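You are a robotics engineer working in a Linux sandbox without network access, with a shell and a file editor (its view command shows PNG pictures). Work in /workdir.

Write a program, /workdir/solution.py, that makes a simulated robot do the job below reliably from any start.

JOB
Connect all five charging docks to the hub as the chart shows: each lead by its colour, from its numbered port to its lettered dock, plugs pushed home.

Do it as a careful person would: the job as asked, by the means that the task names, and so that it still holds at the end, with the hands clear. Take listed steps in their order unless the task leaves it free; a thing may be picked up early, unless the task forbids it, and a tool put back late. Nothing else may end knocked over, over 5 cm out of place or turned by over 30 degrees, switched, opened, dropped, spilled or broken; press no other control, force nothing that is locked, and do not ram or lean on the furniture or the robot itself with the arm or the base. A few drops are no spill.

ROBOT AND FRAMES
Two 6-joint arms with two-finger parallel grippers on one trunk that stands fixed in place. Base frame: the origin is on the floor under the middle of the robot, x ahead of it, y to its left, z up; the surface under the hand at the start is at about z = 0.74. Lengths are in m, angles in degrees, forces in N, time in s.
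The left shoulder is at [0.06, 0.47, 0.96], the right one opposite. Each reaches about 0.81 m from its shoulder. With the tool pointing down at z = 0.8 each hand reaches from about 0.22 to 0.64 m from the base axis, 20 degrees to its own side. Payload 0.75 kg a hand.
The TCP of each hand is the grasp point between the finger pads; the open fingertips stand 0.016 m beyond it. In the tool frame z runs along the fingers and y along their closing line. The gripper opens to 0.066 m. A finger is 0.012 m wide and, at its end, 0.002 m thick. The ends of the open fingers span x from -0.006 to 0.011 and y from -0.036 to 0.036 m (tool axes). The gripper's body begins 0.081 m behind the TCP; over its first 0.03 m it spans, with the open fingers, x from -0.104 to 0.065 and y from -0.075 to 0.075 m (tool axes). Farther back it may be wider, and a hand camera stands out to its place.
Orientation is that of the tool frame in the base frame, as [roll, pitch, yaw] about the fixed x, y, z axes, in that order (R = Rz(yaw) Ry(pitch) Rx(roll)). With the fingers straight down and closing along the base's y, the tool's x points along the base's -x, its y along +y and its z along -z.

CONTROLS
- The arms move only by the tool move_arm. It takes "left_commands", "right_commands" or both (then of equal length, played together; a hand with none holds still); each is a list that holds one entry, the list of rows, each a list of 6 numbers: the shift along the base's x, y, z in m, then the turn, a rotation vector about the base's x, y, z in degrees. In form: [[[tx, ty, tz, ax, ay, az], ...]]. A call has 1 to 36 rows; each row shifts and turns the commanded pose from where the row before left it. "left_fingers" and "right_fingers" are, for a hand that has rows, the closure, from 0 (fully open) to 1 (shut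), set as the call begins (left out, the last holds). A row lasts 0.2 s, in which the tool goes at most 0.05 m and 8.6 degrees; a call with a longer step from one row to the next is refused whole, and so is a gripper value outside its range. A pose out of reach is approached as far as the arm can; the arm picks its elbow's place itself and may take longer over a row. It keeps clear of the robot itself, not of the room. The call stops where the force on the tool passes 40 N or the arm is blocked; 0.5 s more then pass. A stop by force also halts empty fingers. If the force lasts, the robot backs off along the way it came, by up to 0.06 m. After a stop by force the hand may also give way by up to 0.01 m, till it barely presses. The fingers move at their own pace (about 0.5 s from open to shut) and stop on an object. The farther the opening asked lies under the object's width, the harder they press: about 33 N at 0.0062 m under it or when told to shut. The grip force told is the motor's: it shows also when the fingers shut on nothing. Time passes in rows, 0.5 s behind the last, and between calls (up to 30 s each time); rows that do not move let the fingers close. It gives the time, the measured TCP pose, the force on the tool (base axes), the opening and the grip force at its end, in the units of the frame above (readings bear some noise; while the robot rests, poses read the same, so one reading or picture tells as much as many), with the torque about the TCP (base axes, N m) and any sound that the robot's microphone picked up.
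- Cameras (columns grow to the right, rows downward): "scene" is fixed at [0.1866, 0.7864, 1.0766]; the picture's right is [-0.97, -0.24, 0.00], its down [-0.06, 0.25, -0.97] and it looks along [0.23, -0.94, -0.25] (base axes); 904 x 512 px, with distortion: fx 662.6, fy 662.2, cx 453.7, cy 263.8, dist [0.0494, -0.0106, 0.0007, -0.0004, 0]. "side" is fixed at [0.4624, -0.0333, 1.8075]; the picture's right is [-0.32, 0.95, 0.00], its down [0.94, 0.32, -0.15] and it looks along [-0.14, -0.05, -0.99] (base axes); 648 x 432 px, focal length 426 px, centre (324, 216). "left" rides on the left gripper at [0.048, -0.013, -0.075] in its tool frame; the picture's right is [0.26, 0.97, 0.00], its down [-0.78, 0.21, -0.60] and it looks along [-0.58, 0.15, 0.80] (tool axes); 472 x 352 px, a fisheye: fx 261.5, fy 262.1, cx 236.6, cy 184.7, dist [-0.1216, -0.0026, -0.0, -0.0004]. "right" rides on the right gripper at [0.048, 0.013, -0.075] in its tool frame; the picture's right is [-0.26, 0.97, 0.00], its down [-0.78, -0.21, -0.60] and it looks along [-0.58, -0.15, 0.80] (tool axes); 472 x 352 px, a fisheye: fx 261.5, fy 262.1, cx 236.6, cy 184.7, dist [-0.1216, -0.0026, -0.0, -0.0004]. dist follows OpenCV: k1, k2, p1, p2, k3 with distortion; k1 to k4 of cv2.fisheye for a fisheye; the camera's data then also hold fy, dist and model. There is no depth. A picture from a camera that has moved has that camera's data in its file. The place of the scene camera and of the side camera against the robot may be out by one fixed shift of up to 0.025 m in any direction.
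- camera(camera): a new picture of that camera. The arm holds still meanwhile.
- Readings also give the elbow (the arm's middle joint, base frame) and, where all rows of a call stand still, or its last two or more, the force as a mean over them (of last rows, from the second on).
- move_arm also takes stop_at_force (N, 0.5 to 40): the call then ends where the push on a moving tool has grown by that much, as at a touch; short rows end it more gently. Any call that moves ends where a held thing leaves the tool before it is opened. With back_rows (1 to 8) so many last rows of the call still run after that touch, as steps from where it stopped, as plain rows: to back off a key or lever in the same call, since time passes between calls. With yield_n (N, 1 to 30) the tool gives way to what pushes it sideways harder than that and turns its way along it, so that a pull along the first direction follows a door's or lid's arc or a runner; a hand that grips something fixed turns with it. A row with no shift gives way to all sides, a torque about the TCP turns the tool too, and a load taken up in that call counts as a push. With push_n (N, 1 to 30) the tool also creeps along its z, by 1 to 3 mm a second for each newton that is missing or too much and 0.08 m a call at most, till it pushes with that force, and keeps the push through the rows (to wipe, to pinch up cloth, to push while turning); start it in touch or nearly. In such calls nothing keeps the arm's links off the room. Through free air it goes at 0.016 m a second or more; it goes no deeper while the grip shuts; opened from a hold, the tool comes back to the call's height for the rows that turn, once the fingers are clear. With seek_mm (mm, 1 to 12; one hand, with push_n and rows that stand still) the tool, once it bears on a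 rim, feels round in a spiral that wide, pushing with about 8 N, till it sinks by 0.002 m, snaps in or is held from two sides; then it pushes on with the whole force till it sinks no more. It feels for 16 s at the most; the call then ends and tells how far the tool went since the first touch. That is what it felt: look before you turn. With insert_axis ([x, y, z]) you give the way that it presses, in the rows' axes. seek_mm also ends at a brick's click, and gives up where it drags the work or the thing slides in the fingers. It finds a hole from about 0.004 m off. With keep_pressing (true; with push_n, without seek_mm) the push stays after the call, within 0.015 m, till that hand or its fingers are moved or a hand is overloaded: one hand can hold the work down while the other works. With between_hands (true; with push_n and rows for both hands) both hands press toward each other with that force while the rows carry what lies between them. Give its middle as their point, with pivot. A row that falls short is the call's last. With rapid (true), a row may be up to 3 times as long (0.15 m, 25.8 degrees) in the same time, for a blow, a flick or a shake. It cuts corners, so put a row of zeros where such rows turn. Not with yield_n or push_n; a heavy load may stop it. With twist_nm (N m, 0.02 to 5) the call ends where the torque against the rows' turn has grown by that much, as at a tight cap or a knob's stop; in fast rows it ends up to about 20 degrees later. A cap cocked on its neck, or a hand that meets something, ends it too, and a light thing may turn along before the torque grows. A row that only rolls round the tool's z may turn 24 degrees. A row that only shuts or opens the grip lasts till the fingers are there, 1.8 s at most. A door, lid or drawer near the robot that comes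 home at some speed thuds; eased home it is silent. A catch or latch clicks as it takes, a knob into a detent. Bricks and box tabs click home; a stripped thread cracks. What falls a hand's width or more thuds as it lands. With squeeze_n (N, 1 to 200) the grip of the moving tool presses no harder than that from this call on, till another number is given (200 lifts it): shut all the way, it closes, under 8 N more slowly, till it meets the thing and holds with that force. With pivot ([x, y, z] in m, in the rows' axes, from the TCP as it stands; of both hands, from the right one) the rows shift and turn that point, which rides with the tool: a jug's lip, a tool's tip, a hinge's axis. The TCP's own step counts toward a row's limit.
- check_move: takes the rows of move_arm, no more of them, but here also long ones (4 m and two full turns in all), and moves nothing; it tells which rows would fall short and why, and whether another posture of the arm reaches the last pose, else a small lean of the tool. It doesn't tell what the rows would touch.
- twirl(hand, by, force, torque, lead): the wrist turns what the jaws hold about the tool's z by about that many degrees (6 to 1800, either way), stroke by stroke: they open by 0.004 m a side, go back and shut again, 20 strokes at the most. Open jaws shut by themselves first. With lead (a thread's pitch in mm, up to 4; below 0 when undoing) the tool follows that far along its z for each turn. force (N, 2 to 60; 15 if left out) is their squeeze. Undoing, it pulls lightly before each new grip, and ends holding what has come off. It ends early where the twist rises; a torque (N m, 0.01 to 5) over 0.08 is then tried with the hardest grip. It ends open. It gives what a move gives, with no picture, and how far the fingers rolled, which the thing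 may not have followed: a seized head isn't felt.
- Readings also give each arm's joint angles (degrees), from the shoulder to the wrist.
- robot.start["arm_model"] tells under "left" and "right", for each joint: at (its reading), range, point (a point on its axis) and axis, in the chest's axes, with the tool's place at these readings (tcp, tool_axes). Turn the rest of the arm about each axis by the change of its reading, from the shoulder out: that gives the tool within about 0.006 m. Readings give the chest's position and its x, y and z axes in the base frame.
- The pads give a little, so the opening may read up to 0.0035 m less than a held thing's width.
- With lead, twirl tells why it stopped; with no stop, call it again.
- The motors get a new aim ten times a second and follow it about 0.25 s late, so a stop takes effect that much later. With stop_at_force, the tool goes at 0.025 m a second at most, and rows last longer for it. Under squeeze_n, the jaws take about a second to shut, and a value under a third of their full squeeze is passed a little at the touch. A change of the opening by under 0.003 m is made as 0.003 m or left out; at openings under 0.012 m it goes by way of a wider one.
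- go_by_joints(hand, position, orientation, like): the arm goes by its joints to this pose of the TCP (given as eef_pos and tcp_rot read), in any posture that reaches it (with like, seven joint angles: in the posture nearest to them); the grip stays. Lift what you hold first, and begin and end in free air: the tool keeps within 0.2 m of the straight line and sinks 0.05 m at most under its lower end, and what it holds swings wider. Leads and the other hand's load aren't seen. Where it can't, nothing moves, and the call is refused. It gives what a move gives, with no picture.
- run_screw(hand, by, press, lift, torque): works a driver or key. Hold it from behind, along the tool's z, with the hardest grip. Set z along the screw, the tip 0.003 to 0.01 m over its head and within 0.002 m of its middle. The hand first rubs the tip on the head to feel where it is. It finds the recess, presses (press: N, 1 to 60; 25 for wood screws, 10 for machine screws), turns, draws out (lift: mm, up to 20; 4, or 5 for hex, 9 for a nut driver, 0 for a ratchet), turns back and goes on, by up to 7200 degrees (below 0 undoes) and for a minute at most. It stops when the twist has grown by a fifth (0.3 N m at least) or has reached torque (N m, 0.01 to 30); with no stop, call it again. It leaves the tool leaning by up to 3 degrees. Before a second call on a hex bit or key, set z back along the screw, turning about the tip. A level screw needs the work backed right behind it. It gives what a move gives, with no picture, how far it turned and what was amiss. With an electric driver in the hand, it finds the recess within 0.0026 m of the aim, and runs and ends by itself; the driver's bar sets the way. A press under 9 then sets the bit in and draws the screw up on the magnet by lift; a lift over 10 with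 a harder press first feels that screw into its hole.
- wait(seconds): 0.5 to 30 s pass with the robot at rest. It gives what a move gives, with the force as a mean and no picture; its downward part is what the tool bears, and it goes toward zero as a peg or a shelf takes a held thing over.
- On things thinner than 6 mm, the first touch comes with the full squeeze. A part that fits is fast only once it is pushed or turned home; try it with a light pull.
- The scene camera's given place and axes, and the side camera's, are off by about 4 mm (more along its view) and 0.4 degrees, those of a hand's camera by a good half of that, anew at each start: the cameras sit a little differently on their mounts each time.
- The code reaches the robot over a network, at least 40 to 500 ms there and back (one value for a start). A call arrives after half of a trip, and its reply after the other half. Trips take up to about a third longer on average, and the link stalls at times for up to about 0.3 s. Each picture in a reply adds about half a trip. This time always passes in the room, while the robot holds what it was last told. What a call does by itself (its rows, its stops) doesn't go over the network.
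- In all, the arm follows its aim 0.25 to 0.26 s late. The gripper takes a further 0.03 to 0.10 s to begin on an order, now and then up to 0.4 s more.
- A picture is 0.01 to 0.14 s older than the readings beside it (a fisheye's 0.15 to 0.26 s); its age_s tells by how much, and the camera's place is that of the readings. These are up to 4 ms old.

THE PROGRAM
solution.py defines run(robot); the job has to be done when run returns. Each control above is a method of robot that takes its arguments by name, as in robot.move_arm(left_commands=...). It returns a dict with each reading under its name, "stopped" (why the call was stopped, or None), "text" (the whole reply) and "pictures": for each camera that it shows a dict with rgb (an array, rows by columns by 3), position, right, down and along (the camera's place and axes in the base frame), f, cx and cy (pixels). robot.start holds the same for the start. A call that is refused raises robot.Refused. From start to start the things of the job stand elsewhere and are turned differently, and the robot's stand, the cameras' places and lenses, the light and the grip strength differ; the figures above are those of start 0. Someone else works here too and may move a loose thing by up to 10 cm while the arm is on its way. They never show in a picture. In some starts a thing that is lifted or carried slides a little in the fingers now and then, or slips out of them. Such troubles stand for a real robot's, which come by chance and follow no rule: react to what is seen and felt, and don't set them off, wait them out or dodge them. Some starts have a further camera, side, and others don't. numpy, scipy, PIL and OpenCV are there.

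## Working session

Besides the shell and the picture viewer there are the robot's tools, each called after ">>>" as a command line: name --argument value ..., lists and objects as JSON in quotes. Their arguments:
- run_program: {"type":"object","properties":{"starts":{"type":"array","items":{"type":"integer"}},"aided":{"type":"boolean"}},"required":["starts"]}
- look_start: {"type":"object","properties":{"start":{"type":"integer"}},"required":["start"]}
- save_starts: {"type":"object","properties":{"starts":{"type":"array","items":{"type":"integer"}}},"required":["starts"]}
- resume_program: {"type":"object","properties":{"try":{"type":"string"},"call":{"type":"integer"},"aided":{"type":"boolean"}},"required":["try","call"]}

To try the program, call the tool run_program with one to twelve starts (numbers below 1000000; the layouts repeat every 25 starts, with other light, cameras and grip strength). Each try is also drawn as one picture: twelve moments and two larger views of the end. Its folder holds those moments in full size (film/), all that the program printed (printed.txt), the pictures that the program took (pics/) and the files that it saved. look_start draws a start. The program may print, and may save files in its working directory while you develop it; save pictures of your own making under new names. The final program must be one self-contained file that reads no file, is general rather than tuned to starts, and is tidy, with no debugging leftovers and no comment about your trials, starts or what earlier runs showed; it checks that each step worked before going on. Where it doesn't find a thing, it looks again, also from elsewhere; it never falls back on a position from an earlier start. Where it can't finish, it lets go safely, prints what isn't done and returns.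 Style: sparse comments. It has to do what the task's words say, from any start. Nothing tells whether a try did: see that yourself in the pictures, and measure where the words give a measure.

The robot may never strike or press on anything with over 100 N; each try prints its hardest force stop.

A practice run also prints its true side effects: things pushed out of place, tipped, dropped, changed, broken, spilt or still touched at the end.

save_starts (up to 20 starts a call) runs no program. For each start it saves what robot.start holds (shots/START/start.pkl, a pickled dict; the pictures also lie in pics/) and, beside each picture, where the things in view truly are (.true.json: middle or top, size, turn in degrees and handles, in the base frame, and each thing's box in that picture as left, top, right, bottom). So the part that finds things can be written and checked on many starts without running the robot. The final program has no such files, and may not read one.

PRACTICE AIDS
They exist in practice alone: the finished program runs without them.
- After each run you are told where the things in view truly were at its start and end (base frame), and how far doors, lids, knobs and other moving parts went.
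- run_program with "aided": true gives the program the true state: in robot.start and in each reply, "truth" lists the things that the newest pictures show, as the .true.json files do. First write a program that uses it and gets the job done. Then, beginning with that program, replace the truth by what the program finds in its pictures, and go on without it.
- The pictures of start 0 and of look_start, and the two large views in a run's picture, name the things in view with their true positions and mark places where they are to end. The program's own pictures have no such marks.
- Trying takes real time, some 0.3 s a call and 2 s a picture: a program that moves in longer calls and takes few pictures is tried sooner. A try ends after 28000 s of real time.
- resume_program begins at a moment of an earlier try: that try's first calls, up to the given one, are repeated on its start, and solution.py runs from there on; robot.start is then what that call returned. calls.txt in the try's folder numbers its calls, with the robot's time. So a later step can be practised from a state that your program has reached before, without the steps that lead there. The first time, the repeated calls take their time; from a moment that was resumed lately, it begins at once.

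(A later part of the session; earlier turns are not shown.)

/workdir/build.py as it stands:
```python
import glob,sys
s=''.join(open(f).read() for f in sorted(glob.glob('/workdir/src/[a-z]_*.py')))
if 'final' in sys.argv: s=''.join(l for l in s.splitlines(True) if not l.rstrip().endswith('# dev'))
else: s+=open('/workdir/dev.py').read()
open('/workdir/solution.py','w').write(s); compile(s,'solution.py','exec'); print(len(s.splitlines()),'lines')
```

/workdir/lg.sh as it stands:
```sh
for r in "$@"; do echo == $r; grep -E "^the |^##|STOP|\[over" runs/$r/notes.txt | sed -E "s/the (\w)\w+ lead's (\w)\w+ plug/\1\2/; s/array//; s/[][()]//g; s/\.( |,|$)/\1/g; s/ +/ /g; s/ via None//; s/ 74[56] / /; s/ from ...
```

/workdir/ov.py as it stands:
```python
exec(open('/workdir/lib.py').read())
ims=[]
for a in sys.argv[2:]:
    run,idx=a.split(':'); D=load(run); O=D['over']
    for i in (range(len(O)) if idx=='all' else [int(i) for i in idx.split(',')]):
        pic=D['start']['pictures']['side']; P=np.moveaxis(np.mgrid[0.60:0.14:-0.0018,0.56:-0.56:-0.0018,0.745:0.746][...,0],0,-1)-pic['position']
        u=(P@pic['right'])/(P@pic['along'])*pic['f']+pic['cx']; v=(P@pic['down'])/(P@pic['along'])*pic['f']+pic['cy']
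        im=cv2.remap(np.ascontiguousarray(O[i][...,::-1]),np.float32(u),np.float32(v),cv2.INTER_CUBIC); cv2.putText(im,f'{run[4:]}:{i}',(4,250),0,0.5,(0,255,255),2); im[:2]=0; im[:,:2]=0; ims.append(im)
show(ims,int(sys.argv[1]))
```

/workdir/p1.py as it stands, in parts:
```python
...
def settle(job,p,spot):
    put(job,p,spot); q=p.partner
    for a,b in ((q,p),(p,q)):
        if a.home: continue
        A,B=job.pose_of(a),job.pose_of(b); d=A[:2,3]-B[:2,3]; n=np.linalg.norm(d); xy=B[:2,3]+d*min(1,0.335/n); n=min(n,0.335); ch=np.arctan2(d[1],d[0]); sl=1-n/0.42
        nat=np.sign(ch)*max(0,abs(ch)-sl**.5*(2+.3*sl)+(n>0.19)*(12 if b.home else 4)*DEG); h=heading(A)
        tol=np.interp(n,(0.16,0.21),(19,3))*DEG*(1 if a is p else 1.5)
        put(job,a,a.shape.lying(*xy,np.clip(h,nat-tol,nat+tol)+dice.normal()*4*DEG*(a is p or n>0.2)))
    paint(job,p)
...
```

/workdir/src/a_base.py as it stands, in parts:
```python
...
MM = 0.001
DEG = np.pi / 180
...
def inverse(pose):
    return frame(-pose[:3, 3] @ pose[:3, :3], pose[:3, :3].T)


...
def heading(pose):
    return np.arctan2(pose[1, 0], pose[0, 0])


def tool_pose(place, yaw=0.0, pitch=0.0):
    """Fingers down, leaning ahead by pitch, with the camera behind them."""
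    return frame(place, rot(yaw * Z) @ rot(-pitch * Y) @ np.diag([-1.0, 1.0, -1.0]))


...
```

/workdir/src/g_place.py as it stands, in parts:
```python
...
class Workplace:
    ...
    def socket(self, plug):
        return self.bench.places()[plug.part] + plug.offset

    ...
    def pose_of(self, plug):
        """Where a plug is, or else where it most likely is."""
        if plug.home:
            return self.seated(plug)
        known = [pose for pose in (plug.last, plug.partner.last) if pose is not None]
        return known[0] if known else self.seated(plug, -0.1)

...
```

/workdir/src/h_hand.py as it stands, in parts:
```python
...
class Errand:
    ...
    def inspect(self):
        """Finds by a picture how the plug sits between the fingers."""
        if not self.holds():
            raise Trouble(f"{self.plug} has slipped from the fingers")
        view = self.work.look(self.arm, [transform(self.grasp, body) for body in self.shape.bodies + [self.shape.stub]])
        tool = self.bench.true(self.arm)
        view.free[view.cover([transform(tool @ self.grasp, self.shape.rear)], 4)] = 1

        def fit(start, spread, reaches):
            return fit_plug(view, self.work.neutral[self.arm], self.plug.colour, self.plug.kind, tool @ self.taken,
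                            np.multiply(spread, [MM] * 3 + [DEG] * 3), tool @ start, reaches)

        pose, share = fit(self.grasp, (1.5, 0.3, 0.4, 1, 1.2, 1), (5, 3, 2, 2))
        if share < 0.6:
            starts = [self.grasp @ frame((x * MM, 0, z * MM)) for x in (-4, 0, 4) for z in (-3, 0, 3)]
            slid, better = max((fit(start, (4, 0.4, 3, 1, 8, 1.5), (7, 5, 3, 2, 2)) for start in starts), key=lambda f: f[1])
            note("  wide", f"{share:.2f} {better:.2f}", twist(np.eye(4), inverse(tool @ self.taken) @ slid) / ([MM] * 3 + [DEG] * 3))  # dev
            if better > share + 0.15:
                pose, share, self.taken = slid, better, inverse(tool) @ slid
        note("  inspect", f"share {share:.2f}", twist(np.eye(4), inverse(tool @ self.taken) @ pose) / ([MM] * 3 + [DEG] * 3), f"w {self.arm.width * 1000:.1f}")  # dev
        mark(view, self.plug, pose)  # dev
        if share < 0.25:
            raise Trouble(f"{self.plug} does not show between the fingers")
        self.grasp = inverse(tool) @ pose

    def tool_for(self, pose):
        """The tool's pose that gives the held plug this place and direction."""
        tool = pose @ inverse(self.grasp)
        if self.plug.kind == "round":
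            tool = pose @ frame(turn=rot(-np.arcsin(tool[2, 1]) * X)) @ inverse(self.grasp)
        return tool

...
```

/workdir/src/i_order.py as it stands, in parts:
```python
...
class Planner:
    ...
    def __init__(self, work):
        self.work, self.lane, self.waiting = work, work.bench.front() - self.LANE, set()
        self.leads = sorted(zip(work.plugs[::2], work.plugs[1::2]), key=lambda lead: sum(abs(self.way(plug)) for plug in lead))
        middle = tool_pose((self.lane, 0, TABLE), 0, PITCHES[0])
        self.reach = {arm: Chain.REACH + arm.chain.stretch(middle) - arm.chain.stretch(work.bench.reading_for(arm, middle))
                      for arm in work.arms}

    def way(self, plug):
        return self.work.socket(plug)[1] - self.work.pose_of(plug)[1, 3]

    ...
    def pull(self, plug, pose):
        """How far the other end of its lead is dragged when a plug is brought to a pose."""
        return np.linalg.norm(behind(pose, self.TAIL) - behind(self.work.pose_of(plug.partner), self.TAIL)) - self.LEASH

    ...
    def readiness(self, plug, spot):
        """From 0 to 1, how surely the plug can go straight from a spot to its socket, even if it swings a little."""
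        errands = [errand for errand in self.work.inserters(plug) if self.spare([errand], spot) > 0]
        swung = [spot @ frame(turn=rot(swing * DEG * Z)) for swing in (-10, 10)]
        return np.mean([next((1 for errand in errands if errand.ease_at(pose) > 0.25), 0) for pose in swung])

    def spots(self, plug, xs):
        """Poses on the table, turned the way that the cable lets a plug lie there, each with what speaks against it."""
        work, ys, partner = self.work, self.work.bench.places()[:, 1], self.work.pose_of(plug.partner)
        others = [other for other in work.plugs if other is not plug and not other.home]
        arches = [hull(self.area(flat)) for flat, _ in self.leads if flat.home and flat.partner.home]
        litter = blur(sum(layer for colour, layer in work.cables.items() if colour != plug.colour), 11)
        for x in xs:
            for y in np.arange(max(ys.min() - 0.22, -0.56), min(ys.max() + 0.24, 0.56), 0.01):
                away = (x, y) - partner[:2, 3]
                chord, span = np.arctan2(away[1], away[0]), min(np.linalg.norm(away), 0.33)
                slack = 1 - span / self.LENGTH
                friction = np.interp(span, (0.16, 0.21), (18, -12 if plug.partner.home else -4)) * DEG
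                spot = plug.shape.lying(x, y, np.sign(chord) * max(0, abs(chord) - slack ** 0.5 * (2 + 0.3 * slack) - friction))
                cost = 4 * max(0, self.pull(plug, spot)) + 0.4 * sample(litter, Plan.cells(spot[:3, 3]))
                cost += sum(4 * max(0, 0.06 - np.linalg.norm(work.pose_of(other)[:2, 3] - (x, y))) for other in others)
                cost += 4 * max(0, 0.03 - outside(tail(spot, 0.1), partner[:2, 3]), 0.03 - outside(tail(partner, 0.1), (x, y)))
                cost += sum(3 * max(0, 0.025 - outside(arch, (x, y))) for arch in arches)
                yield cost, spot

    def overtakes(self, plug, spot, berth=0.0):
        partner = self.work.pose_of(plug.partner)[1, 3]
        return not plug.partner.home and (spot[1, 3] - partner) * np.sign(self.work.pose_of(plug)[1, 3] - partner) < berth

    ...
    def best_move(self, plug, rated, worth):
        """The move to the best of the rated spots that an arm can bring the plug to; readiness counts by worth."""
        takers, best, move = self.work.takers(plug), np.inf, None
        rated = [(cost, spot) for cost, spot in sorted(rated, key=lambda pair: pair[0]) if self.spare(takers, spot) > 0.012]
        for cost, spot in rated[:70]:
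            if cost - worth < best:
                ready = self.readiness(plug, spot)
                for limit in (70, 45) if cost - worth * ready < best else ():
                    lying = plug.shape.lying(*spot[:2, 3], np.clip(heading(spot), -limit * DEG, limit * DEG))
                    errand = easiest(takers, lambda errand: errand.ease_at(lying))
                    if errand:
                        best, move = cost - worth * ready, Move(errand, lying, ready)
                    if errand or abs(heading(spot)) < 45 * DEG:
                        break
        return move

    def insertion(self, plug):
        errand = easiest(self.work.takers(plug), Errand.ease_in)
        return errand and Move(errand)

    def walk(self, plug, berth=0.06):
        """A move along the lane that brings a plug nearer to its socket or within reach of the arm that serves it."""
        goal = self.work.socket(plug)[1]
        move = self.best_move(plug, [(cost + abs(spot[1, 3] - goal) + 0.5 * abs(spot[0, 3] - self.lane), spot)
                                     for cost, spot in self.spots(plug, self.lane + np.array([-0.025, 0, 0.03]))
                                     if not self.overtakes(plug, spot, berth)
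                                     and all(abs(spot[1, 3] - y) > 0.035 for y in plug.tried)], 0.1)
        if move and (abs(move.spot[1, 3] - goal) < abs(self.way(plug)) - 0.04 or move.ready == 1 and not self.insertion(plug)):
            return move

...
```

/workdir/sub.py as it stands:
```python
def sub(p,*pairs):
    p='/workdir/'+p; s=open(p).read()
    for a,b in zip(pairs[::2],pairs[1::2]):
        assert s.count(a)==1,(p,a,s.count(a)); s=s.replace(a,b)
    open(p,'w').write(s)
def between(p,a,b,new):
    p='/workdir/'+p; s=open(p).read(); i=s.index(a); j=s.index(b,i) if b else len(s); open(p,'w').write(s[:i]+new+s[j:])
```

```bash
cd /workdir; rm -rf src_v3; cp -r src src_v3; cat > e1.py <<'E'
from sub import *
sub('src/h_hand.py',
'''            slid, better = max((fit(start, (4, 0.4, 3, 1, 8, 1.5), (7, 5, 3, 2, 2)) for start in starts), key=lambda f: f[1])
''','''            fits = [fit(start, (4, 0.4, 3, 1, 8, 1.5), (7, 5, 3, 2, 2)) for start in starts]
            slid, better = max(((slid, better - self.unlikely(inverse(tool) @ slid)) for slid, better in fits), key=lambda f: f[1])
''',
'''    def tool_for(self, pose):''','''    def unlikely(self, grasp):
        """White hardly stands out from a dock, so a fit that has such a plug tipped or risen counts for less."""
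        change = inverse(self.grasp) @ grasp
        return (self.plug.colour == "white") * (abs(change[2, 0]) / (25 * DEG) + max(0, change[2, 3]) / (30 * MM))

    def tool_for(self, pose):''')
sub('src/i_order.py',
'''        middle = tool_pose((self.lane''','''        self.side = {plug: np.sign(work.pose_of(plug)[1, 3] - work.pose_of(plug.partner)[1, 3]) or 1 for plug in work.plugs}
        middle = tool_pose((self.lane''',
'''                slack = 1 - span / self.LENGTH
                friction = np.interp(span, (0.16, 0.21), (18, -12 if plug.partner.home else -4)) * DEG
''','''                looped = plug.partner.home and self.side[plug] * away[1] < -0.03
                if plug.partner.home and not looped:
                    chord = self.side[plug] * (self.side[plug] * chord % (2 * np.pi))
                slack = 1 - span / self.LENGTH
                friction = (np.interp(span, (0.16, 0.21), (18, -12 if plug.partner.home else -4)) - 20 * looped) * DEG
''',
'''cost = 4 * max(0, self.pull(plug, spot)) + 0.4''','''cost = 0.15 * looped + 4 * max(0, self.pull(plug, spot)) + 0.4''',
'''for swing in (-10, 10)]''','''for swing in ((-22, -8, 8, 22) if plug.partner.home else (-10, 10))]''',
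'''        goal = self.work.socket(plug)[1]
        move = self.best_move(plug, [(cost + abs(spot[1, 3] - goal) + 0.5 * abs(spot[0, 3] - self.lane), spot)
                                     for cost, spot in self.spots(plug, self.lane + np.array([-0.025, 0, 0.03]))
                                     if not self.overtakes(plug, spot, berth)
                                     and all(abs(spot[1, 3] - y) > 0.035 for y in plug.tried)], 0.1)
        if move and (abs(move.spot[1, 3] - goal) < abs(self.way(plug)) - 0.04 or move.ready == 1 and not self.insertion(plug)):
''','''        goal, haste = self.work.socket(plug)[1], 0.2 if plug.partner.home else 1
        rated = [(cost + haste * abs(spot[1, 3] - goal) + 0.5 * abs(spot[0, 3] - self.lane), spot)
                 for cost, spot in self.spots(plug, self.lane + np.array([-0.025, 0, 0.03] + [0.055] * plug.partner.home))
                 if not self.overtakes(plug, spot, berth) and all(abs(spot[1, 3] - y) > 0.035 * haste for y in plug.tried)]
        move = self.best_move(plug, rated, 0.3 if plug.partner.home else 0.1)
        if move and (abs(move.spot[1, 3] - goal) < abs(self.way(plug)) - 0.04 or move.ready > 0.7 and not self.insertion(plug)):
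''')
sub('p1.py','''ch=np.arctan2(d[1],d[0]); sl=1-n/0.42
''','''ch=np.arctan2(d[1],d[0]); sl=1-n/0.42
        sd=1 if a.kind=='flat' else -1; lp=b.home and sd*d[1]<-0.04
        if b.home and not lp: ch=sd*(sd*ch%(2*np.pi))
''','''(12 if b.home else 4)*DEG)''','''(12 if b.home else 4)*DEG+lp*25*DEG)''')
E
python3 e1.py && (python3 p1.py 0 1 9 4 5 8 > /tmp/a.txt & python3 p1.py 10 12 16 23 2 3 > /tmp/b.txt; wait; cat /tmp/a.txt /tmp/b.txt)
```

```text
0 o -0.05 21 13s rr(40,6,0) yf=L28 wf(28,-20,23) yr=R22 wf=R28 bf(30,-38,19) wr=R15 rf(32,-2,-8) rf=R34 gr(44,24,0) rr=L22 bf(32,-14,42) br(32,-20,0) bf=R15 br(32,-7,-70) br=L22 gr(32,-2,-47) gf(32,4,0) gr(32,-25,-27) gf=R22 gr=R22
1 o -0.05 21 11s rr(44,9,0) yf=L34 wf(44,-27,0) yr=R22 wf=R22 bf(44,-44,0) wr=R15 rf(32,-2,-23) rf=R34 gr(30,20,-49) rr=L22 gr(32,-4,-50) gf(32,2,0) gr(32,-28,-30) gf=R22 gr=R22 bf(32,-17,57) br(32,-24,0) bf=R15 br(32,-7,-70) br=L22
9 o -0.1 23 15s rf(40,0,0) wf(30,-28,35) yr=R22 yf(44,-21,7) wf(30,-30,42) rr(28,-10,-23) yf=R22 wf=R8 bf(32,-46,46) wr=R15 rf=R22 gf(44,19,0) gr(30,14,-41) rr=L22 gr(32,-10,-57) gf(32,-4,0) gf=R22 gr=R22 bf(32,-22,53) br(32,-28,0) bf=R8 br(32,-12,-70) br=L34
4 o 0 19 9s rr(32,9,-43) yf=L22 wf(36,-22,29) yr=R22 wf=R15 bf(32,-36,0) wr=R22 rf=L28 gf(44,29,0) gr(28,14,-56) rr=L22 gf(32,20,0) gr(32,-10,-30) gf=L40 gr=R22 bf(32,-7,46) br(32,-13,0) bf=R22 br=L34
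5 o 0 21 10s rr(32,9,-21) yf=L22 wf(30,-21,54) yr=R22 wf=R8 br(30,-33,-4) wr(32,-17,-70) bf(30,-26,0) wr=R22 rf=L28 gr(44,29,-11) rr=L22 bf(32,-4,24) bf=R22 br(32,-2,-70) br=L22 gr(32,9,-70) gf(32,20,0) gr(32,-9,-27) gf=L40 gr=R22
8 o 0 22 13s rf(40,11,0) wf(36,-22,7) yr=R22 yf(44,-10,4) rr(30,5,-23) yf(35,8,70) yf=L22 wf=R22 bf(32,-34,45) wr=R22 rf=L28 gr(44,29,-6) rr=L22 bf(32,-12,63) br(32,-18,0) bf=R22 br=L46 gr(32,7,-64) gf(32,14,0) gr(30,-15,-33) gf=L40 gr=R22
10 o 0.05 18 8s rr(44,16,0) yf=L22 wf(32,-14,15) yr=R22 wf=R28 bf(44,-34,5) wr=R22 rf=L22 gr(44,34,0) rr=L22 gr(32,2,-47) gf=L22 gr(32,-21,-70) gr=R22 bf(30,-10,70) br(32,-16,0) bf=R40 br=L40
12 o 0.1 19 9s wf=L34 bf(36,-29,0) wr=R22 rr(30,20,-22) yf=L22 yr(32,-7,-70) yr=R22 rf=L22 gr(40,40,-2) rr=L22 gr(32,18,-56) gf(32,24,0) gr(32,-5,-27) gf=L22 gr=R22 bf(32,-1,54) br(32,-7,0) bf=L22 br=L22
16 o -0.05 22 12s yf(32,3,44) rr(40,6,-34) yf=L28 wf(36,-27,0) yr=R22 wf=R15 bf(40,-45,0) wr=R15 rf(32,-2,-8) rf=R34 rr=L22 bf(32,-22,52) br(32,-28,0) bf=R8 br(32,-7,-70) br=L22 gr(32,5,-70) gf(32,12,0) gr(30,-13,-23) gf(32,-6,0) gf=R22 gr=R22
23 o -0.05 20 10s yf(32,2,33) rr(40,5,-18) yf=L34 yr=R22 wf=R15 br(32,-37,0) wr=R15 rf(32,-2,-11) rf=R34 rr=L22 bf(32,-9,25) bf=R22 br(32,-7,-70) br=L22 gr(32,6,-61) gf(32,12,0) gr(30,-13,-23) gf(32,-6,0) gf=R22 gr=R22
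2 o 0 17 9s rr(36,11,-37) yf=L34 yr=R22 wf=R22 bf(40,-40,27) wr=R22 rf=L28 gr(30,23,-23) rr=L22 gr(32,0,-44) gf=L40 gr=R8 bf(32,-15,61) br(32,-22,0) bf=R22 br(32,-2,-70) br=L22
3 o 0 21 11s wf=R22 bf(36,-41,40) wr=R22 rf(40,17,0) rr(28,-7,-48) yf=L22 yr(32,-18,-70) rr(28,2,-33) yr=R22 rf=L28 rr=L22 bf(32,-8,57) br(32,-14,0) bf=R22 br=L34 gf(32,35,43) gr(32,1,-39) gf(32,7,0) gr(32,-22,-27) gf=R34 gr=R22
```

```bash
cd /workdir; cat > e1.py <<'E'
from sub import *
sub('src/i_order.py',
'''        goal, haste = self.work.socket(plug)[1], 0.2 if plug.partner.home else 1
        rated = [(cost + haste * abs(spot[1, 3] - goal) + 0.5 * abs(spot[0, 3] - self.lane), spot)
                 for cost, spot in self.spots(plug, self.lane + np.array([-0.025, 0, 0.03] + [0.055] * plug.partner.home))
                 if not self.overtakes(plug, spot, berth) and all(abs(spot[1, 3] - y) > 0.035 * haste for y in plug.tried)]
        move = self.best_move(plug, rated, 0.3 if plug.partner.home else 0.1)
''','''        goal, tied, rated = self.work.socket(plug)[1], plug.partner.home, []
        for cost, spot in self.spots(plug, self.lane + np.array([-0.025, 0, 0.03] + [0.055] * tied)):
            x, y = spot[:2, 3]
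            if not self.overtakes(plug, spot, berth) and all(abs(y - tried) > (0.015 if tied else 0.035) for tried in plug.tried):
                cost += 0.1 * abs(y - goal) + 0.03 * abs(heading(spot)) if tied else abs(y - goal)
                rated.append((cost + 0.5 * abs(x - self.lane), spot))
        move = self.best_move(plug, rated, 0.3 if tied else 0.1)
''','rated[:70]','rated[:130 if plug.partner.home else 70]')
E
python3 e1.py && (python3 p1.py 0 9 5 10 11 13 > /tmp/a.txt & python3 p1.py 12 16 2 6 7 20 > /tmp/b.txt; wait; cat /tmp/a.txt /tmp/b.txt)
```

```text
0 o -0.05 21 13s rr(40,6,0) yf=L28 wf(28,-20,23) yr=R22 wf=R28 bf(30,-38,19) wr=R15 rf(32,-2,-8) rf=R34 gr(44,24,0) rr=L22 bf(32,-14,42) br(32,-20,0) bf=R15 br(32,-12,-70) br=L28 gr(32,-2,-47) gf(32,4,0) gr(32,-25,-27) gf=R22 gr=R22
9 o -0.1 23 15s rf(40,0,0) wf(30,-28,35) yr=R22 yf(44,-21,7) wf(30,-30,42) rr(28,-9,-24) yf=R28 wf=R8 bf(32,-46,46) wr=R15 rf=R22 gf(44,19,0) gr(30,15,-44) rr=L22 gr(32,-10,-57) gf(32,-4,0) gf=R22 gr=R22 bf(32,-22,53) br(32,-28,0) bf=R8 br(32,-14,-70) br=L34
5 o 0 21 11s rr(32,9,-21) yf=L22 wf(30,-21,54) yr=R22 wf=R8 br(30,-33,-4) wr(32,-17,-70) bf(30,-26,0) wr=R22 rf=L28 gr(44,29,-11) rr=L22 bf(32,-5,21) br(32,-11,0) bf=R22 br=L22 gr(32,9,-70) gf(32,20,0) gr(32,-10,-30) gf=L40 gr=R22
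10 o 0.05 18 9s rr(44,16,0) yf=L22 wf(32,-14,15) yr=R22 wf=R28 bf(44,-34,5) wr=R22 rf=L22 gr(44,34,0) rr=L22 gr(32,2,-47) gf=L22 gr(32,-21,-70) gr=R22 bf(30,-10,70) br(32,-16,0) bf=R40 br=L40
11 o 0 20 10s rr(40,11,-19) yf=L22 wf(30,-15,67) yr=R22 wf=R15 br(32,-35,0) wr(40,-17,-20) bf(28,-28,0) HOOKy wr=R22 rf=L22 gr(36,29,-36) rr=L22 bf(32,-5,30) br(32,-11,0) bf=R22 br=L22 gr(32,-3,-55) gf=L40 gr=R15
13 o 0 19 12s wf(36,-23,28) yf(32,6,50) rr(36,11,-34) yf=L22 yr=R22 wf=R15 bf(40,-40,0) wr=R22 rf=L22 gr(30,23,-34) rr=L22 gr(32,-4,-56) gf=L40 gr=R15 bf(32,-17,52) br(32,-23,0) bf=R34 br(32,-7,-70) br=L22
12 o 0.1 19 9s wf=L34 bf(36,-29,0) wr=R22 rr(30,20,-22) yf=L22 yr(32,-7,-70) yr=R22 rf=L22 gr(40,40,-2) rr=L8 gr(32,18,-56) gf(32,24,0) gr(32,-5,-27) gf=L22 gr=R22 bf(32,-1,54) br(32,-7,0) bf=L22 br=L22
16 o -0.05 22 11s yf(32,3,44) rr(40,6,-34) yf=L28 wf(36,-27,0) yr=R22 wf=R22 bf(40,-45,0) wr=R15 rf(32,-2,-8) rf=R34 rr=L22 bf(32,-22,52) br(32,-28,0) bf=R8 br(32,-12,-70) br=L28 gr(32,5,-70) gf(32,12,0) gr(30,-13,-23) gf(32,-6,0) gf=R22 gr=R22
2 o 0 17 10s rr(36,11,-37) yf=L34 yr=R22 wf=R22 bf(40,-40,27) wr=R22 rf=L28 gr(30,23,-23) rr=L22 gr(32,0,-44) gf=L40 gr=R8 bf(32,-15,61) br(32,-21,0) bf=R22 br(32,-7,-70) br=L22
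6 o 0 23 14s yf(32,7,38) rr(28,12,-42) yr(44,-2,0) yf=L22 wr(40,-22,0) wf(28,-13,24) yr=R22 wf=R22 bf(32,-39,39) wr=R22 rf=L28 rr(32,-4,-45) gr(40,29,-0) rr=L22 bf(32,-7,53) br(32,-13,0) bf=R22 br=L34 gr(32,7,-51) gf(32,13,0) gr(30,-14,-27) gf=L40 gr=R22
7 o 0 20 14s rf(44,21,0) rr(44,15,0) yf=L22 wr(44,-22,0) wf(30,-16,39) yr=R22 wf=R15 bf(44,-39,0) wr=R22 rf=L28 gf(44,29,0) gr(30,25,-44) rr=L22 gr(32,-1,-59) gf=L40 gr=R8 bf(32,-8,54) br(32,-14,0) bf=R22 br=L34
20 o 0.05 19 11s rr(44,17,0) yf=L22 yr=R22 bf(28,-26,32) wf=R28 br(40,-34,0) wr=R22 rf=L22 gr(36,35,-11) rr=L22 bf(32,-3,51) br(32,-9,0) bf=R40 br=L22 gr(32,10,-48) gf(32,16,0) gr(32,-13,-27) gf=L22 gr=R22
```

```bash
cd /workdir; python3 build.py
```

```text
1998 lines
```

>>> run_program --starts '[9,26,2,3,6,7,10,11]' --aided true

```text
start 9: the program ran to its end; ended at 635 s after 519 calls; force stops 0; side effects: none; picture: runs/018_start9/film.png
truly, at the start (base frame, m): red lead middle [0.34, -0.075, 0.742]; red flat plug middle [0.464, -0.064, 0.745], turned -106.0 degrees; red round plug middle [0.44, -0.15, 0.746], turned -108.0 degrees; blue lead middle [0.322, -0.508, 0.742]; blue flat plug middle [0.396, -0.407, 0.745], turned -57.0 degrees; blue round plug middle [0.445, -0.482, 0.746], turned -57.0 degrees; yellow lead middle [0.338, -0.136, 0.743]; yellow flat plug middle [0.458, -0.106, 0.745], turned -96.0 degrees; yellow round plug middle [0.449, -0.195, 0.746], turned -96.0 degrees; green lead middle [0.343, 0.053, 0.742]; green flat plug middle [0.422, 0.151, 0.745], turned -60.0 degrees; green round plug middle [0.467, 0.073, 0.746], turned -60.0 degrees; white lead middle [0.312, -0.276, 0.742]; white flat plug middle [0.432, -0.241, 0.745], turned -95.0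 degrees; white round plug middle [0.424, -0.331, 0.746], turned -95.0 degrees; docked battery middle [0.572, 0.06, 0.805], turned -90.0 degrees
truly, at the end (base frame, m): red lead middle [0.435, 0.068, 0.766]; red flat plug middle [0.51, -0.069, 0.774], turned -91.0 degrees; red round plug middle [0.511, 0.15, 0.774], turned -90.0 degrees; blue lead middle [0.428, -0.018, 0.766]; blue flat plug middle [0.51, -0.141, 0.774], turned -90.0 degrees; blue round plug middle [0.511, 0.06, 0.773], turned -90.0 degrees; yellow lead middle [0.41, -0.155, 0.754]; yellow flat plug middle [0.51, -0.033, 0.774], turned -90.0 degrees; yellow round plug middle [0.511, -0.275, 0.774], turned -90.0 degrees; green lead middle [0.413, -0.235, 0.756]; green flat plug middle [0.51, -0.105, 0.774], turned -90.0 degrees; green round plug middle [0.511, -0.365, 0.774], turned -90.0 degrees; white lead middle [0.418, -0.315, 0.756]; white flat plug middle [0.51, -0.177, 0.774], turned -90.0 degrees; white round plug middle [0.511, -0.455, 0.774], turned -90.0 degrees; docked battery middle [0.572, -0.365, 0.805], turned -90.0 degrees
334 the red lead's round plug is not where it was
440 the green lead's round plug does not show from close by
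495 the blue lead's round plug has to be taken another way
635 calls 519 time 634.8 cpu 77.520868866

start 26: the program ran to its end; ended at 717 s after 575 calls; force stops 0; side effects: none; picture: runs/018_start26/film.png
truly, at the start (base frame, m): red lead middle [0.353, 0.126, 0.743]; red flat plug middle [0.474, 0.134, 0.745], turned -111.0 degrees; red round plug middle [0.454, 0.045, 0.746], turned -108.0 degrees; blue lead middle [0.326, -0.411, 0.742]; blue flat plug middle [0.451, -0.407, 0.745], turned -109.0 degrees; blue round plug middle [0.422, -0.492, 0.746], turned -109.0 degrees; yellow lead middle [0.345, 0.016, 0.742]; yellow flat plug middle [0.47, -0.004, 0.745], turned -122.0 degrees; yellow round plug middle [0.422, -0.08, 0.746], turned -122.0 degrees; green lead middle [0.311, 0.236, 0.742]; green flat plug middle [0.435, 0.222, 0.745], turned -118.0 degrees; green round plug middle [0.391, 0.136, 0.746], turned -118.0 degrees; white lead middle [0.276, -0.253, 0.742]; white flat plug middle [0.395, -0.214, 0.745], turned -93.0 degrees; white round plug middle [0.391, -0.304, 0.746], turned -93.0 degrees; docked battery middle [0.572, 0.11, 0.805], turned -90.0 degrees
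truly, at the end (base frame, m): red lead middle [0.432, 0.089, 0.759]; red flat plug middle [0.51, -0.019, 0.774], turned -90.0 degrees; red round plug middle [0.511, 0.2, 0.773], turned -90.0 degrees; blue lead middle [0.426, 0.028, 0.768]; blue flat plug middle [0.51, -0.091, 0.774], turned -90.0 degrees; blue round plug middle [0.511, 0.11, 0.774], turned -90.0 degrees; yellow lead middle [0.41, -0.105, 0.754]; yellow flat plug middle [0.51, 0.017, 0.774], turned -89.0 degrees; yellow round plug middle [0.511, -0.225, 0.774], turned -91.0 degrees; green lead middle [0.413, -0.185, 0.757]; green flat plug middle [0.51, -0.055, 0.774], turned -90.0 degrees; green round plug middle [0.511, -0.315, 0.774], turned -89.0 degrees; white lead middle [0.418, -0.266, 0.756]; white flat plug middle [0.51, -0.127, 0.774], turned -90.0 degrees; white round plug middle [0.511, -0.405, 0.774], turned -90.0 degrees; docked battery middle [0.572, -0.405, 0.805], turned -90.0 degrees
156 the grip on the white lead's flat plug is not right (0.0 mm)
717 calls 575 time 717.0 cpu 82.627696295

start 2: the program ran to its end; ended at 579 s after 446 calls; force stops 0; side effects: none; picture: runs/018_start2/film.png
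truly, at the start (base frame, m): red lead middle [0.305, 0.114, 0.742]; red flat plug middle [0.43, 0.119, 0.745], turned -109.0 degrees; red round plug middle [0.401, 0.034, 0.746], turned -109.0 degrees; blue lead middle [0.342, -0.426, 0.742]; blue flat plug middle [0.431, -0.338, 0.745], turned -67.0 degrees; blue round plug middle [0.467, -0.421, 0.746], turned -67.0 degrees; yellow lead middle [0.334, -0.073, 0.742]; yellow flat plug middle [0.444, -0.013, 0.745], turned -83.0 degrees; yellow round plug middle [0.455, -0.103, 0.746], turned -83.0 degrees; green lead middle [0.275, 0.259, 0.742]; green flat plug middle [0.397, 0.287, 0.745], turned -98.0 degrees; green round plug middle [0.384, 0.198, 0.746], turned -98.0 degrees; white lead middle [0.332, -0.268, 0.742]; white flat plug middle [0.442, -0.207, 0.745], turned -82.0 degrees; white round plug middle [0.455, -0.296, 0.746], turned -82.0 degrees; docked battery middle [0.572, -0.175, 0.805], turned -90.0 degrees
truly, at the end (base frame, m): red lead middle [0.432, 0.141, 0.758]; red flat plug middle [0.511, 0.031, 0.774], turned -90.0 degrees; red round plug middle [0.511, 0.25, 0.774], turned -90.0 degrees; blue lead middle [0.427, 0.08, 0.767]; blue flat plug middle [0.51, -0.041, 0.774], turned -90.0 degrees; blue round plug middle [0.511, 0.16, 0.773], turned -90.0 degrees; yellow lead middle [0.41, -0.056, 0.754]; yellow flat plug middle [0.51, 0.067, 0.774], turned -90.0 degrees; yellow round plug middle [0.511, -0.175, 0.774], turned -91.0 degrees; green lead middle [0.413, -0.135, 0.757]; green flat plug middle [0.51, -0.005, 0.774], turned -90.0 degrees; green round plug middle [0.511, -0.265, 0.774], turned -90.0 degrees; white lead middle [0.418, -0.216, 0.756]; white flat plug middle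 [0.51, -0.077, 0.774], turned -90.0 degrees; white round plug middle [0.511, -0.355, 0.774], turned -90.0 degrees; docked battery middle [0.572, -0.355, 0.805], turned -90.0 degrees
579 calls 446 time 579.2 cpu 66.134413122

start 3: the program ran to its end; ended at 851 s after 505 calls; force stops 0; side effects: none; picture: runs/018_start3/film.png
truly, at the start (base frame, m): red lead middle [0.259, 0.095, 0.743]; red flat plug middle [0.384, 0.104, 0.745], turned -106.0 degrees; red round plug middle [0.357, 0.019, 0.746], turned -108.0 degrees; blue lead middle [0.346, -0.32, 0.744]; blue flat plug middle [0.472, -0.34, 0.745], turned -120.0 degrees; blue round plug middle [0.424, -0.414, 0.746], turned -122.0 degrees; yellow lead middle [0.357, 0.081, 0.742]; yellow flat plug middle [0.475, 0.104, 0.745], turned -104.0 degrees; yellow round plug middle [0.468, 0.014, 0.746], turned -100.0 degrees; green lead middle [0.36, 0.344, 0.742]; green flat plug middle [0.482, 0.375, 0.745], turned -97.0 degrees; green round plug middle [0.471, 0.286, 0.746], turned -97.0 degrees; white lead middle [0.34, -0.256, 0.742]; white flat plug middle [0.437, -0.175, 0.745], turned -72.0 degrees; white round plug middle [0.465, -0.261, 0.746], turned -73.0 degrees; docked battery middle [0.572, -0.175, 0.805], turned -90.0 degrees
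truly, at the end (base frame, m): red lead middle [0.434, 0.165, 0.766]; red flat plug middle [0.511, 0.031, 0.774], turned -90.0 degrees; red round plug middle [0.511, 0.25, 0.773], turned -90.0 degrees; blue lead middle [0.407, 0.061, 0.77]; blue flat plug middle [0.51, -0.041, 0.774], turned -91.0 degrees; blue round plug middle [0.511, 0.16, 0.774], turned 93.0 degrees; yellow lead middle [0.41, -0.054, 0.754]; yellow flat plug middle [0.511, 0.067, 0.774], turned -90.0 degrees; yellow round plug middle [0.511, -0.175, 0.774], turned -90.0 degrees; green lead middle [0.413, -0.133, 0.758]; green flat plug middle [0.51, -0.005, 0.774], turned -90.0 degrees; green round plug middle [0.51, -0.265, 0.773], turned -88.0 degrees; white lead middle [0.418, -0.216, 0.755]; white flat plug middle [0.51, -0.077, 0.774], turned -90.0 degrees; white round plug middle [0.511, -0.355, 0.774], turned -90.0 degrees; docked battery middle [0.572, -0.355, 0.805], turned -90.0 degrees
130 the white lead's round plug does not show from close by
483 the blue lead's flat plug is not where it was
542 the blue lead's flat plug is not where it was
589 the blue lead's round plug has to be taken another way
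770 the green lead's round plug is not where it was
851 calls 505 time 850.6 cpu 74.934705777

start 6: the program ran to its end; ended at 914 s after 561 calls; force stops 0; side effects: none; picture: runs/018_start6/film.png
truly, at the start (base frame, m): red lead middle [0.283, 0.036, 0.742]; red flat plug middle [0.366, 0.129, 0.745], turned -63.0 degrees; red round plug middle [0.407, 0.049, 0.746], turned -63.0 degrees; blue lead middle [0.33, -0.301, 0.742]; blue flat plug middle [0.453, -0.327, 0.745], turned -123.0 degrees; blue round plug middle [0.404, -0.403, 0.746], turned -123.0 degrees; yellow lead middle [0.32, -0.104, 0.742]; yellow flat plug middle [0.401, -0.009, 0.745], turned -61.0 degrees; yellow round plug middle [0.444, -0.087, 0.746], turned -61.0 degrees; green lead middle [0.323, 0.364, 0.742]; green flat plug middle [0.442, 0.327, 0.745], turned -128.0 degrees; green round plug middle [0.386, 0.256, 0.746], turned -128.0 degrees; white lead middle [0.273, -0.175, 0.743]; white flat plug middle [0.339, -0.069, 0.745], turned -53.0 degrees; white round plug middle [0.394, -0.14, 0.746], turned -53.0 degrees; docked battery middle [0.572, 0.16, 0.805], turned -90.0 degrees
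truly, at the end (base frame, m): red lead middle [0.431, 0.139, 0.757]; red flat plug middle [0.51, 0.031, 0.774], turned -90.0 degrees; red round plug middle [0.51, 0.25, 0.773], turned -90.0 degrees; blue lead middle [0.425, 0.075, 0.767]; blue flat plug middle [0.51, -0.041, 0.774], turned -90.0 degrees; blue round plug middle [0.511, 0.16, 0.773], turned -90.0 degrees; yellow lead middle [0.41, -0.055, 0.753]; yellow flat plug middle [0.51, 0.067, 0.774], turned -90.0 degrees; yellow round plug middle [0.511, -0.175, 0.774], turned -90.0 degrees; green lead middle [0.413, -0.134, 0.758]; green flat plug middle [0.51, -0.005, 0.774], turned -90.0 degrees; green round plug middle [0.511, -0.265, 0.774], turned -90.0 degrees; white lead middle [0.418, -0.216, 0.755]; white flat plug middle [0.51, -0.078, 0.774], turned -90.0 degrees; white round plug middle [0.51, -0.355, 0.773], turned -90.0 degrees; docked battery middle [0.572, -0.355, 0.805], turned -90.0 degrees
169 the white lead's flat plug is not where it was
781       !! left hand out of reach, approached as far as the arm can: row 5 (row 5: the arm would meet the robot's body; short by 0.012 m and 0.0 degrees)
784 the left arm was stopped: out of reach
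914 calls 561 time 913.6 cpu 87.250971245

start 7: the program ran to its end; ended at 609 s after 463 calls; force stops 0; side effects: none; picture: runs/018_start7/film.png
truly, at the start (base frame, m): red lead middle [0.334, 0.077, 0.743]; red flat plug middle [0.444, 0.137, 0.745], turned -83.0 degrees; red round plug middle [0.455, 0.048, 0.746], turned -85.0 degrees; blue lead middle [0.313, -0.343, 0.742]; blue flat plug middle [0.438, -0.339, 0.745], turned -109.0 degrees; blue round plug middle [0.408, -0.424, 0.746], turned -109.0 degrees; yellow lead middle [0.321, 0.04, 0.742]; yellow flat plug middle [0.434, 0.094, 0.745], turned -84.0 degrees; yellow round plug middle [0.442, 0.004, 0.746], turned -85.0 degrees; green lead middle [0.282, 0.227, 0.742]; green flat plug middle [0.402, 0.262, 0.745], turned -94.0 degrees; green round plug middle [0.395, 0.173, 0.746], turned -94.0 degrees; white lead middle [0.325, -0.124, 0.742]; white flat plug middle [0.437, -0.068, 0.745], turned -84.0 degrees; white round plug middle [0.446, -0.158, 0.746], turned -84.0 degrees; docked battery middle [0.572, -0.175, 0.805], turned -90.0 degrees
truly, at the end (base frame, m): red lead middle [0.432, 0.139, 0.758]; red flat plug middle [0.51, 0.031, 0.774], turned -90.0 degrees; red round plug middle [0.511, 0.25, 0.773], turned -90.0 degrees; blue lead middle [0.426, 0.078, 0.767]; blue flat plug middle [0.51, -0.041, 0.774], turned -90.0 degrees; blue round plug middle [0.511, 0.16, 0.774], turned -90.0 degrees; yellow lead middle [0.41, -0.055, 0.754]; yellow flat plug middle [0.51, 0.067, 0.774], turned -90.0 degrees; yellow round plug middle [0.511, -0.175, 0.774], turned -91.0 degrees; green lead middle [0.413, -0.134, 0.756]; green flat plug middle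 [0.51, -0.005, 0.774], turned -90.0 degrees; green round plug middle [0.511, -0.265, 0.773], turned -90.0 degrees; white lead middle [0.418, -0.216, 0.754]; white flat plug middle [0.51, -0.077, 0.774], turned -90.0 degrees; white round plug middle [0.511, -0.355, 0.773], turned -91.0 degrees; docked battery middle [0.572, -0.355, 0.805], turned -90.0 degrees
609 calls 463 time 609.1 cpu 67.848192507

start 10: the program ran to its end; ended at 559 s after 455 calls; force stops 0; side effects: none; picture: runs/018_start10/film.png
truly, at the start (base frame, m): red lead middle [0.271, 0.125, 0.743]; red flat plug middle [0.388, 0.166, 0.745], turned -92.0 degrees; red round plug middle [0.387, 0.075, 0.746], turned -93.0 degrees; blue lead middle [0.365, -0.344, 0.742]; blue flat plug middle [0.478, -0.289, 0.745], turned -85.0 degrees; blue round plug middle [0.486, -0.379, 0.746], turned -85.0 degrees; yellow lead middle [0.341, 0.047, 0.742]; yellow flat plug middle [0.453, 0.081, 0.745], turned -104.0 degrees; yellow round plug middle [0.46, -0.01, 0.746], turned -93.0 degrees; green lead middle [0.295, 0.255, 0.742]; green flat plug middle [0.368, 0.357, 0.745], turned -56.0 degrees; green round plug middle [0.418, 0.282, 0.746], turned -56.0 degrees; white lead middle [0.264, -0.168, 0.742]; white flat plug middle [0.368, -0.098, 0.745], turned -77.0 degrees; white round plug middle [0.388, -0.186, 0.746], turned -77.0 degrees; docked battery middle [0.572, -0.125, 0.805], turned -90.0 degrees
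truly, at the end (base frame, m): red lead middle [0.432, 0.19, 0.758]; red flat plug middle [0.51, 0.081, 0.774], turned -90.0 degrees; red round plug middle [0.511, 0.3, 0.774], turned -90.0 degrees; blue lead middle [0.427, 0.129, 0.767]; blue flat plug middle [0.51, 0.009, 0.774], turned -90.0 degrees; blue round plug middle [0.511, 0.21, 0.773], turned -90.0 degrees; yellow lead middle [0.41, -0.006, 0.753]; yellow flat plug middle [0.51, 0.117, 0.774], turned -90.0 degrees; yellow round plug middle [0.511, -0.125, 0.774], turned -91.0 degrees; green lead middle [0.413, -0.085, 0.756]; green flat plug middle [0.51, 0.045, 0.774], turned -90.0 degrees; green round plug middle [0.51, -0.215, 0.773], turned -89.0 degrees; white lead middle [0.418, -0.166, 0.755]; white flat plug middle [0.51, -0.027, 0.773], turned -90.0 degrees; white round plug middle [0.51, -0.305, 0.773], turned -90.0 degrees; docked battery middle [0.572, -0.305, 0.805], turned -90.0 degrees
559 calls 455 time 559.3 cpu 64.777612584

start 11: the program ran to its end; ended at 580 s after 398 calls; force stops 0; side effects: none; picture: runs/018_start11/film.png
truly, at the start (base frame, m): red lead middle [0.337, 0.148, 0.743]; red flat plug middle [0.459, 0.137, 0.745], turned -112.0 degrees; red round plug middle [0.424, 0.055, 0.746], turned -116.0 degrees; blue lead middle [0.262, -0.306, 0.742]; blue flat plug middle [0.351, -0.219, 0.745], turned -67.0 degrees; blue round plug middle [0.387, -0.301, 0.746], turned -67.0 degrees; yellow lead middle [0.294, -0.052, 0.742]; yellow flat plug middle [0.414, -0.02, 0.745], turned -96.0 degrees; yellow round plug middle [0.405, -0.109, 0.746], turned -96.0 degrees; green lead middle [0.354, 0.185, 0.743]; green flat plug middle [0.414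, 0.295, 0.745], turned -50.0 degrees; green round plug middle [0.472, 0.226, 0.746], turned -52.0 degrees; white lead middle [0.365, -0.179, 0.744]; white flat plug middle [0.477, -0.125, 0.745], turned -86.0 degrees; white round plug middle [0.483, -0.214, 0.746], turned -86.0 degrees; docked battery middle [0.572, 0.16, 0.805], turned -90.0 degrees
truly, at the end (base frame, m): red lead middle [0.425, 0.253, 0.763]; red flat plug middle [0.507, 0.156, 0.745], turned -146.0 degrees; red round plug middle [0.511, 0.25, 0.774], turned -90.0 degrees; blue lead middle [0.345, -0.104, 0.749]; blue flat plug middle [0.51, -0.041, 0.774], turned -90.0 degrees; blue round plug middle [0.321, -0.278, 0.746], turned -165.0 degrees; yellow lead middle [0.411, -0.051, 0.755]; yellow flat plug middle [0.51, 0.067, 0.774], turned -91.0 degrees; yellow round plug middle [0.511, -0.175, 0.774], turned -90.0 degrees; green lead middle [0.356, 0.214, 0.743]; green flat plug middle [0.412, 0.295, 0.745], turned -56.0 degrees; green round plug middle [0.384, 0.321, 0.746], turned -39.0 degrees; white lead middle [0.418, -0.216, 0.754]; white flat plug middle [0.51, -0.078, 0.773], turned -89.0 degrees; white round plug middle [0.51, -0.355, 0.773], turned -89.0 degrees; docked battery middle [0.572, -0.355, 0.805], turned -90.0 degrees
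404 the red lead's round plug does not show from close by
422       !! heard: pop
532 the red lead's flat plug has come out
544 the red lead's flat plug cannot be taken up
556 the red lead's flat plug cannot be taken up
560 the red lead's flat plug cannot be taken up
562 the red lead's flat plug cannot be taken up
568 the red lead's flat plug cannot be taken up
572 the red lead's flat plug cannot be taken up
574 the red lead's flat plug cannot be taken up
580 not done: the red lead's flat plug is not home
580 not done: the green lead's flat plug is not home
580 not done: the green lead's round plug is not home
580 not done: the blue lead's round plug is not home
580 calls 398 time 579.7 cpu 64.726531969
```

```bash
cd /workdir; bash lg.sh 018_start11; python3 ov.py 2 018_start11:9,10,11,12,13,14
```

```text
== 018_start11

rr A L22 426 59 -24 via 402.3, 110 , -16 @0
yf 1 L22 416 -14 -9 @1
wf 5 R15 480 -120 3 via 302.3, -180 , 70 @2
yr C R22 410 -105 -7 @3
wf 5 R15 304 -174 60 @4
br B R8 390 -299 28 via 322.3, -350 , 0 @5
wr E R22 483 -213 7 via 322.3, -160 , -70 @6
bf 4 R15 355 -212 23 via 282.3, -210 , 0 @7
wr E R22 321 -162 -68 @8
rf 2 L28 462 141 -24 @9
gr D L8 473 229 39 via 362.3, 300 , -40 @10
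rr A L22 400 110 -12
## rr does not show close by
rr A L22 429 71 -3
## !! heard: pop @11
br B R28 324 -351 1 via 322.3, -280 , 0 @12
bf 4 R22 280 -212 0 via 322.3, -40 , 14 @13
bf 4 R22 323 -38 16 @14
## rf has come out
## rf cannot be taken up
## not done: rf is not home
## not done: gf is not home
## not done: gr is not home
## not done: br is not home
## calls 398 time 579.7 cpu 64.7
```

View /workdir/v/b.png

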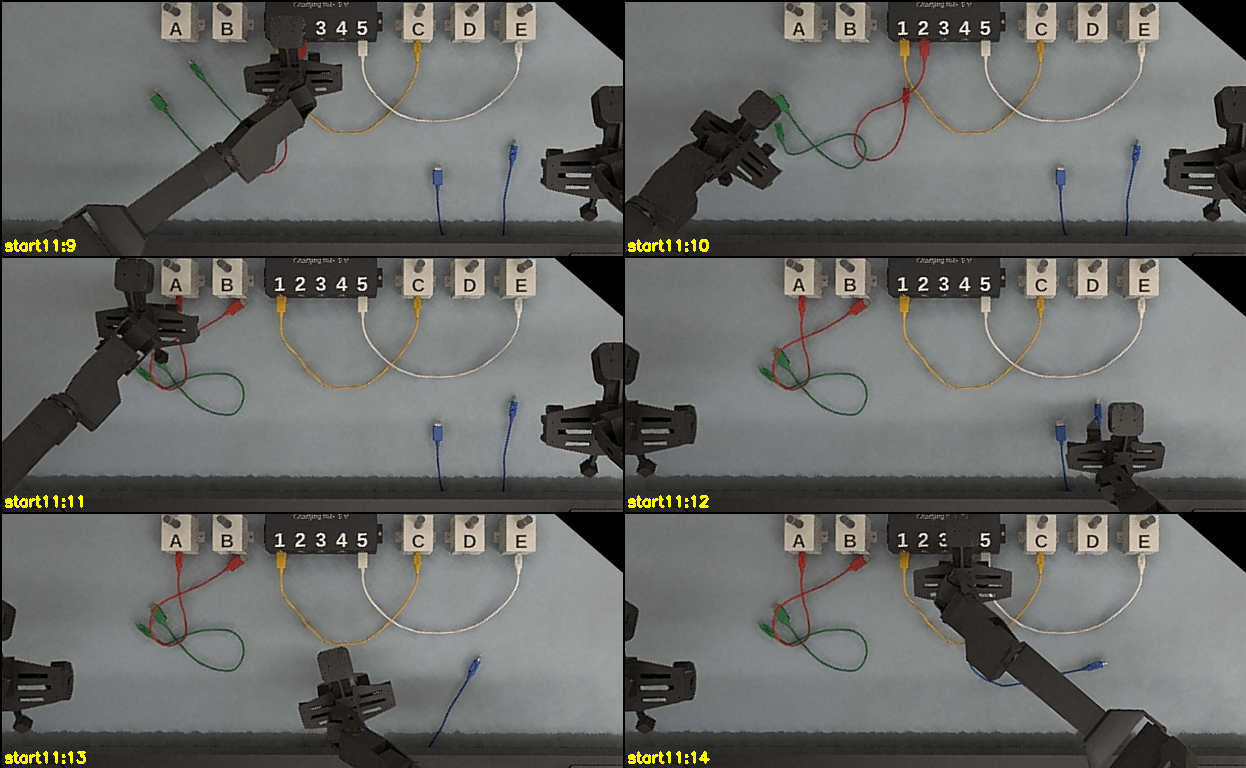

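```bash
cd /workdir; awk '/red lead.s round plug A left 22 from \[400/{f=1} f{print} /pop/{if(f){c=6}} c&&!--c{exit}' runs/018_start11/notes.txt | cut -c1-170
```

```text
the red lead's round plug A left 22 from [400. 110. 746.] -12 via None
      [view 75 call 278 t 404 left fit 0.56]
  locate round score 0.85 det 4.3 share 0.10 clutter 0 [401.3 109.6 746.3] -11.7 roll 0.0 moved [ 1.3 -0.4  0.3]
## the red lead's round plug does not show from close by
      [view 76 call 280 t 407 left fit 0.63]
the red lead's round plug A left 22 from [429.  71. 746.] -3 via None
      [view 77 call 282 t 410 left fit 0.56]
  locate round score 0.75 det 5.6 share 0.77 clutter 0 [428.4  70.8 745.7] -2.1 roll 0.0 moved [-0.6 -0.2 -0.3]
      [view 78 call 284 t 413 left fit 0.60]
  locate round score 0.77 det 8.0 share 0.73 clutter 0 [429.5  71.1 745.3] -2.1 roll 0.0 moved [ 1.5  0.1 -0.7]
  down [ 1.1 -2.6  1.8] [ 2.2 -0.4  4.1]
      [view 79 call 289 t 419 left fit 0.55]
  wide 0.12 0.83 [-0.6  0.1 -7.2 -0.1  1.   3.2]
  inspect share 0.83 [-0. -0.  0. -0. -0. -0.] w 11.0
##       !! heard: pop
      [view 80 call 291 t 422 left fit 0.56]
  inspect share 0.96 [ 0.   0.  -0.  -0.  -0.1  0.3] w 10.7
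      [view 81 call 293 t 425 left fit 0.53]
  inspect share 0.91 [ 0.   0.   0.  -0.   0.1  0.3] w 10.7
   aim [0. 0. 0.] tip [-3.9 -0.8  1.5] lead [0.  0.  0.5] 0.0
```

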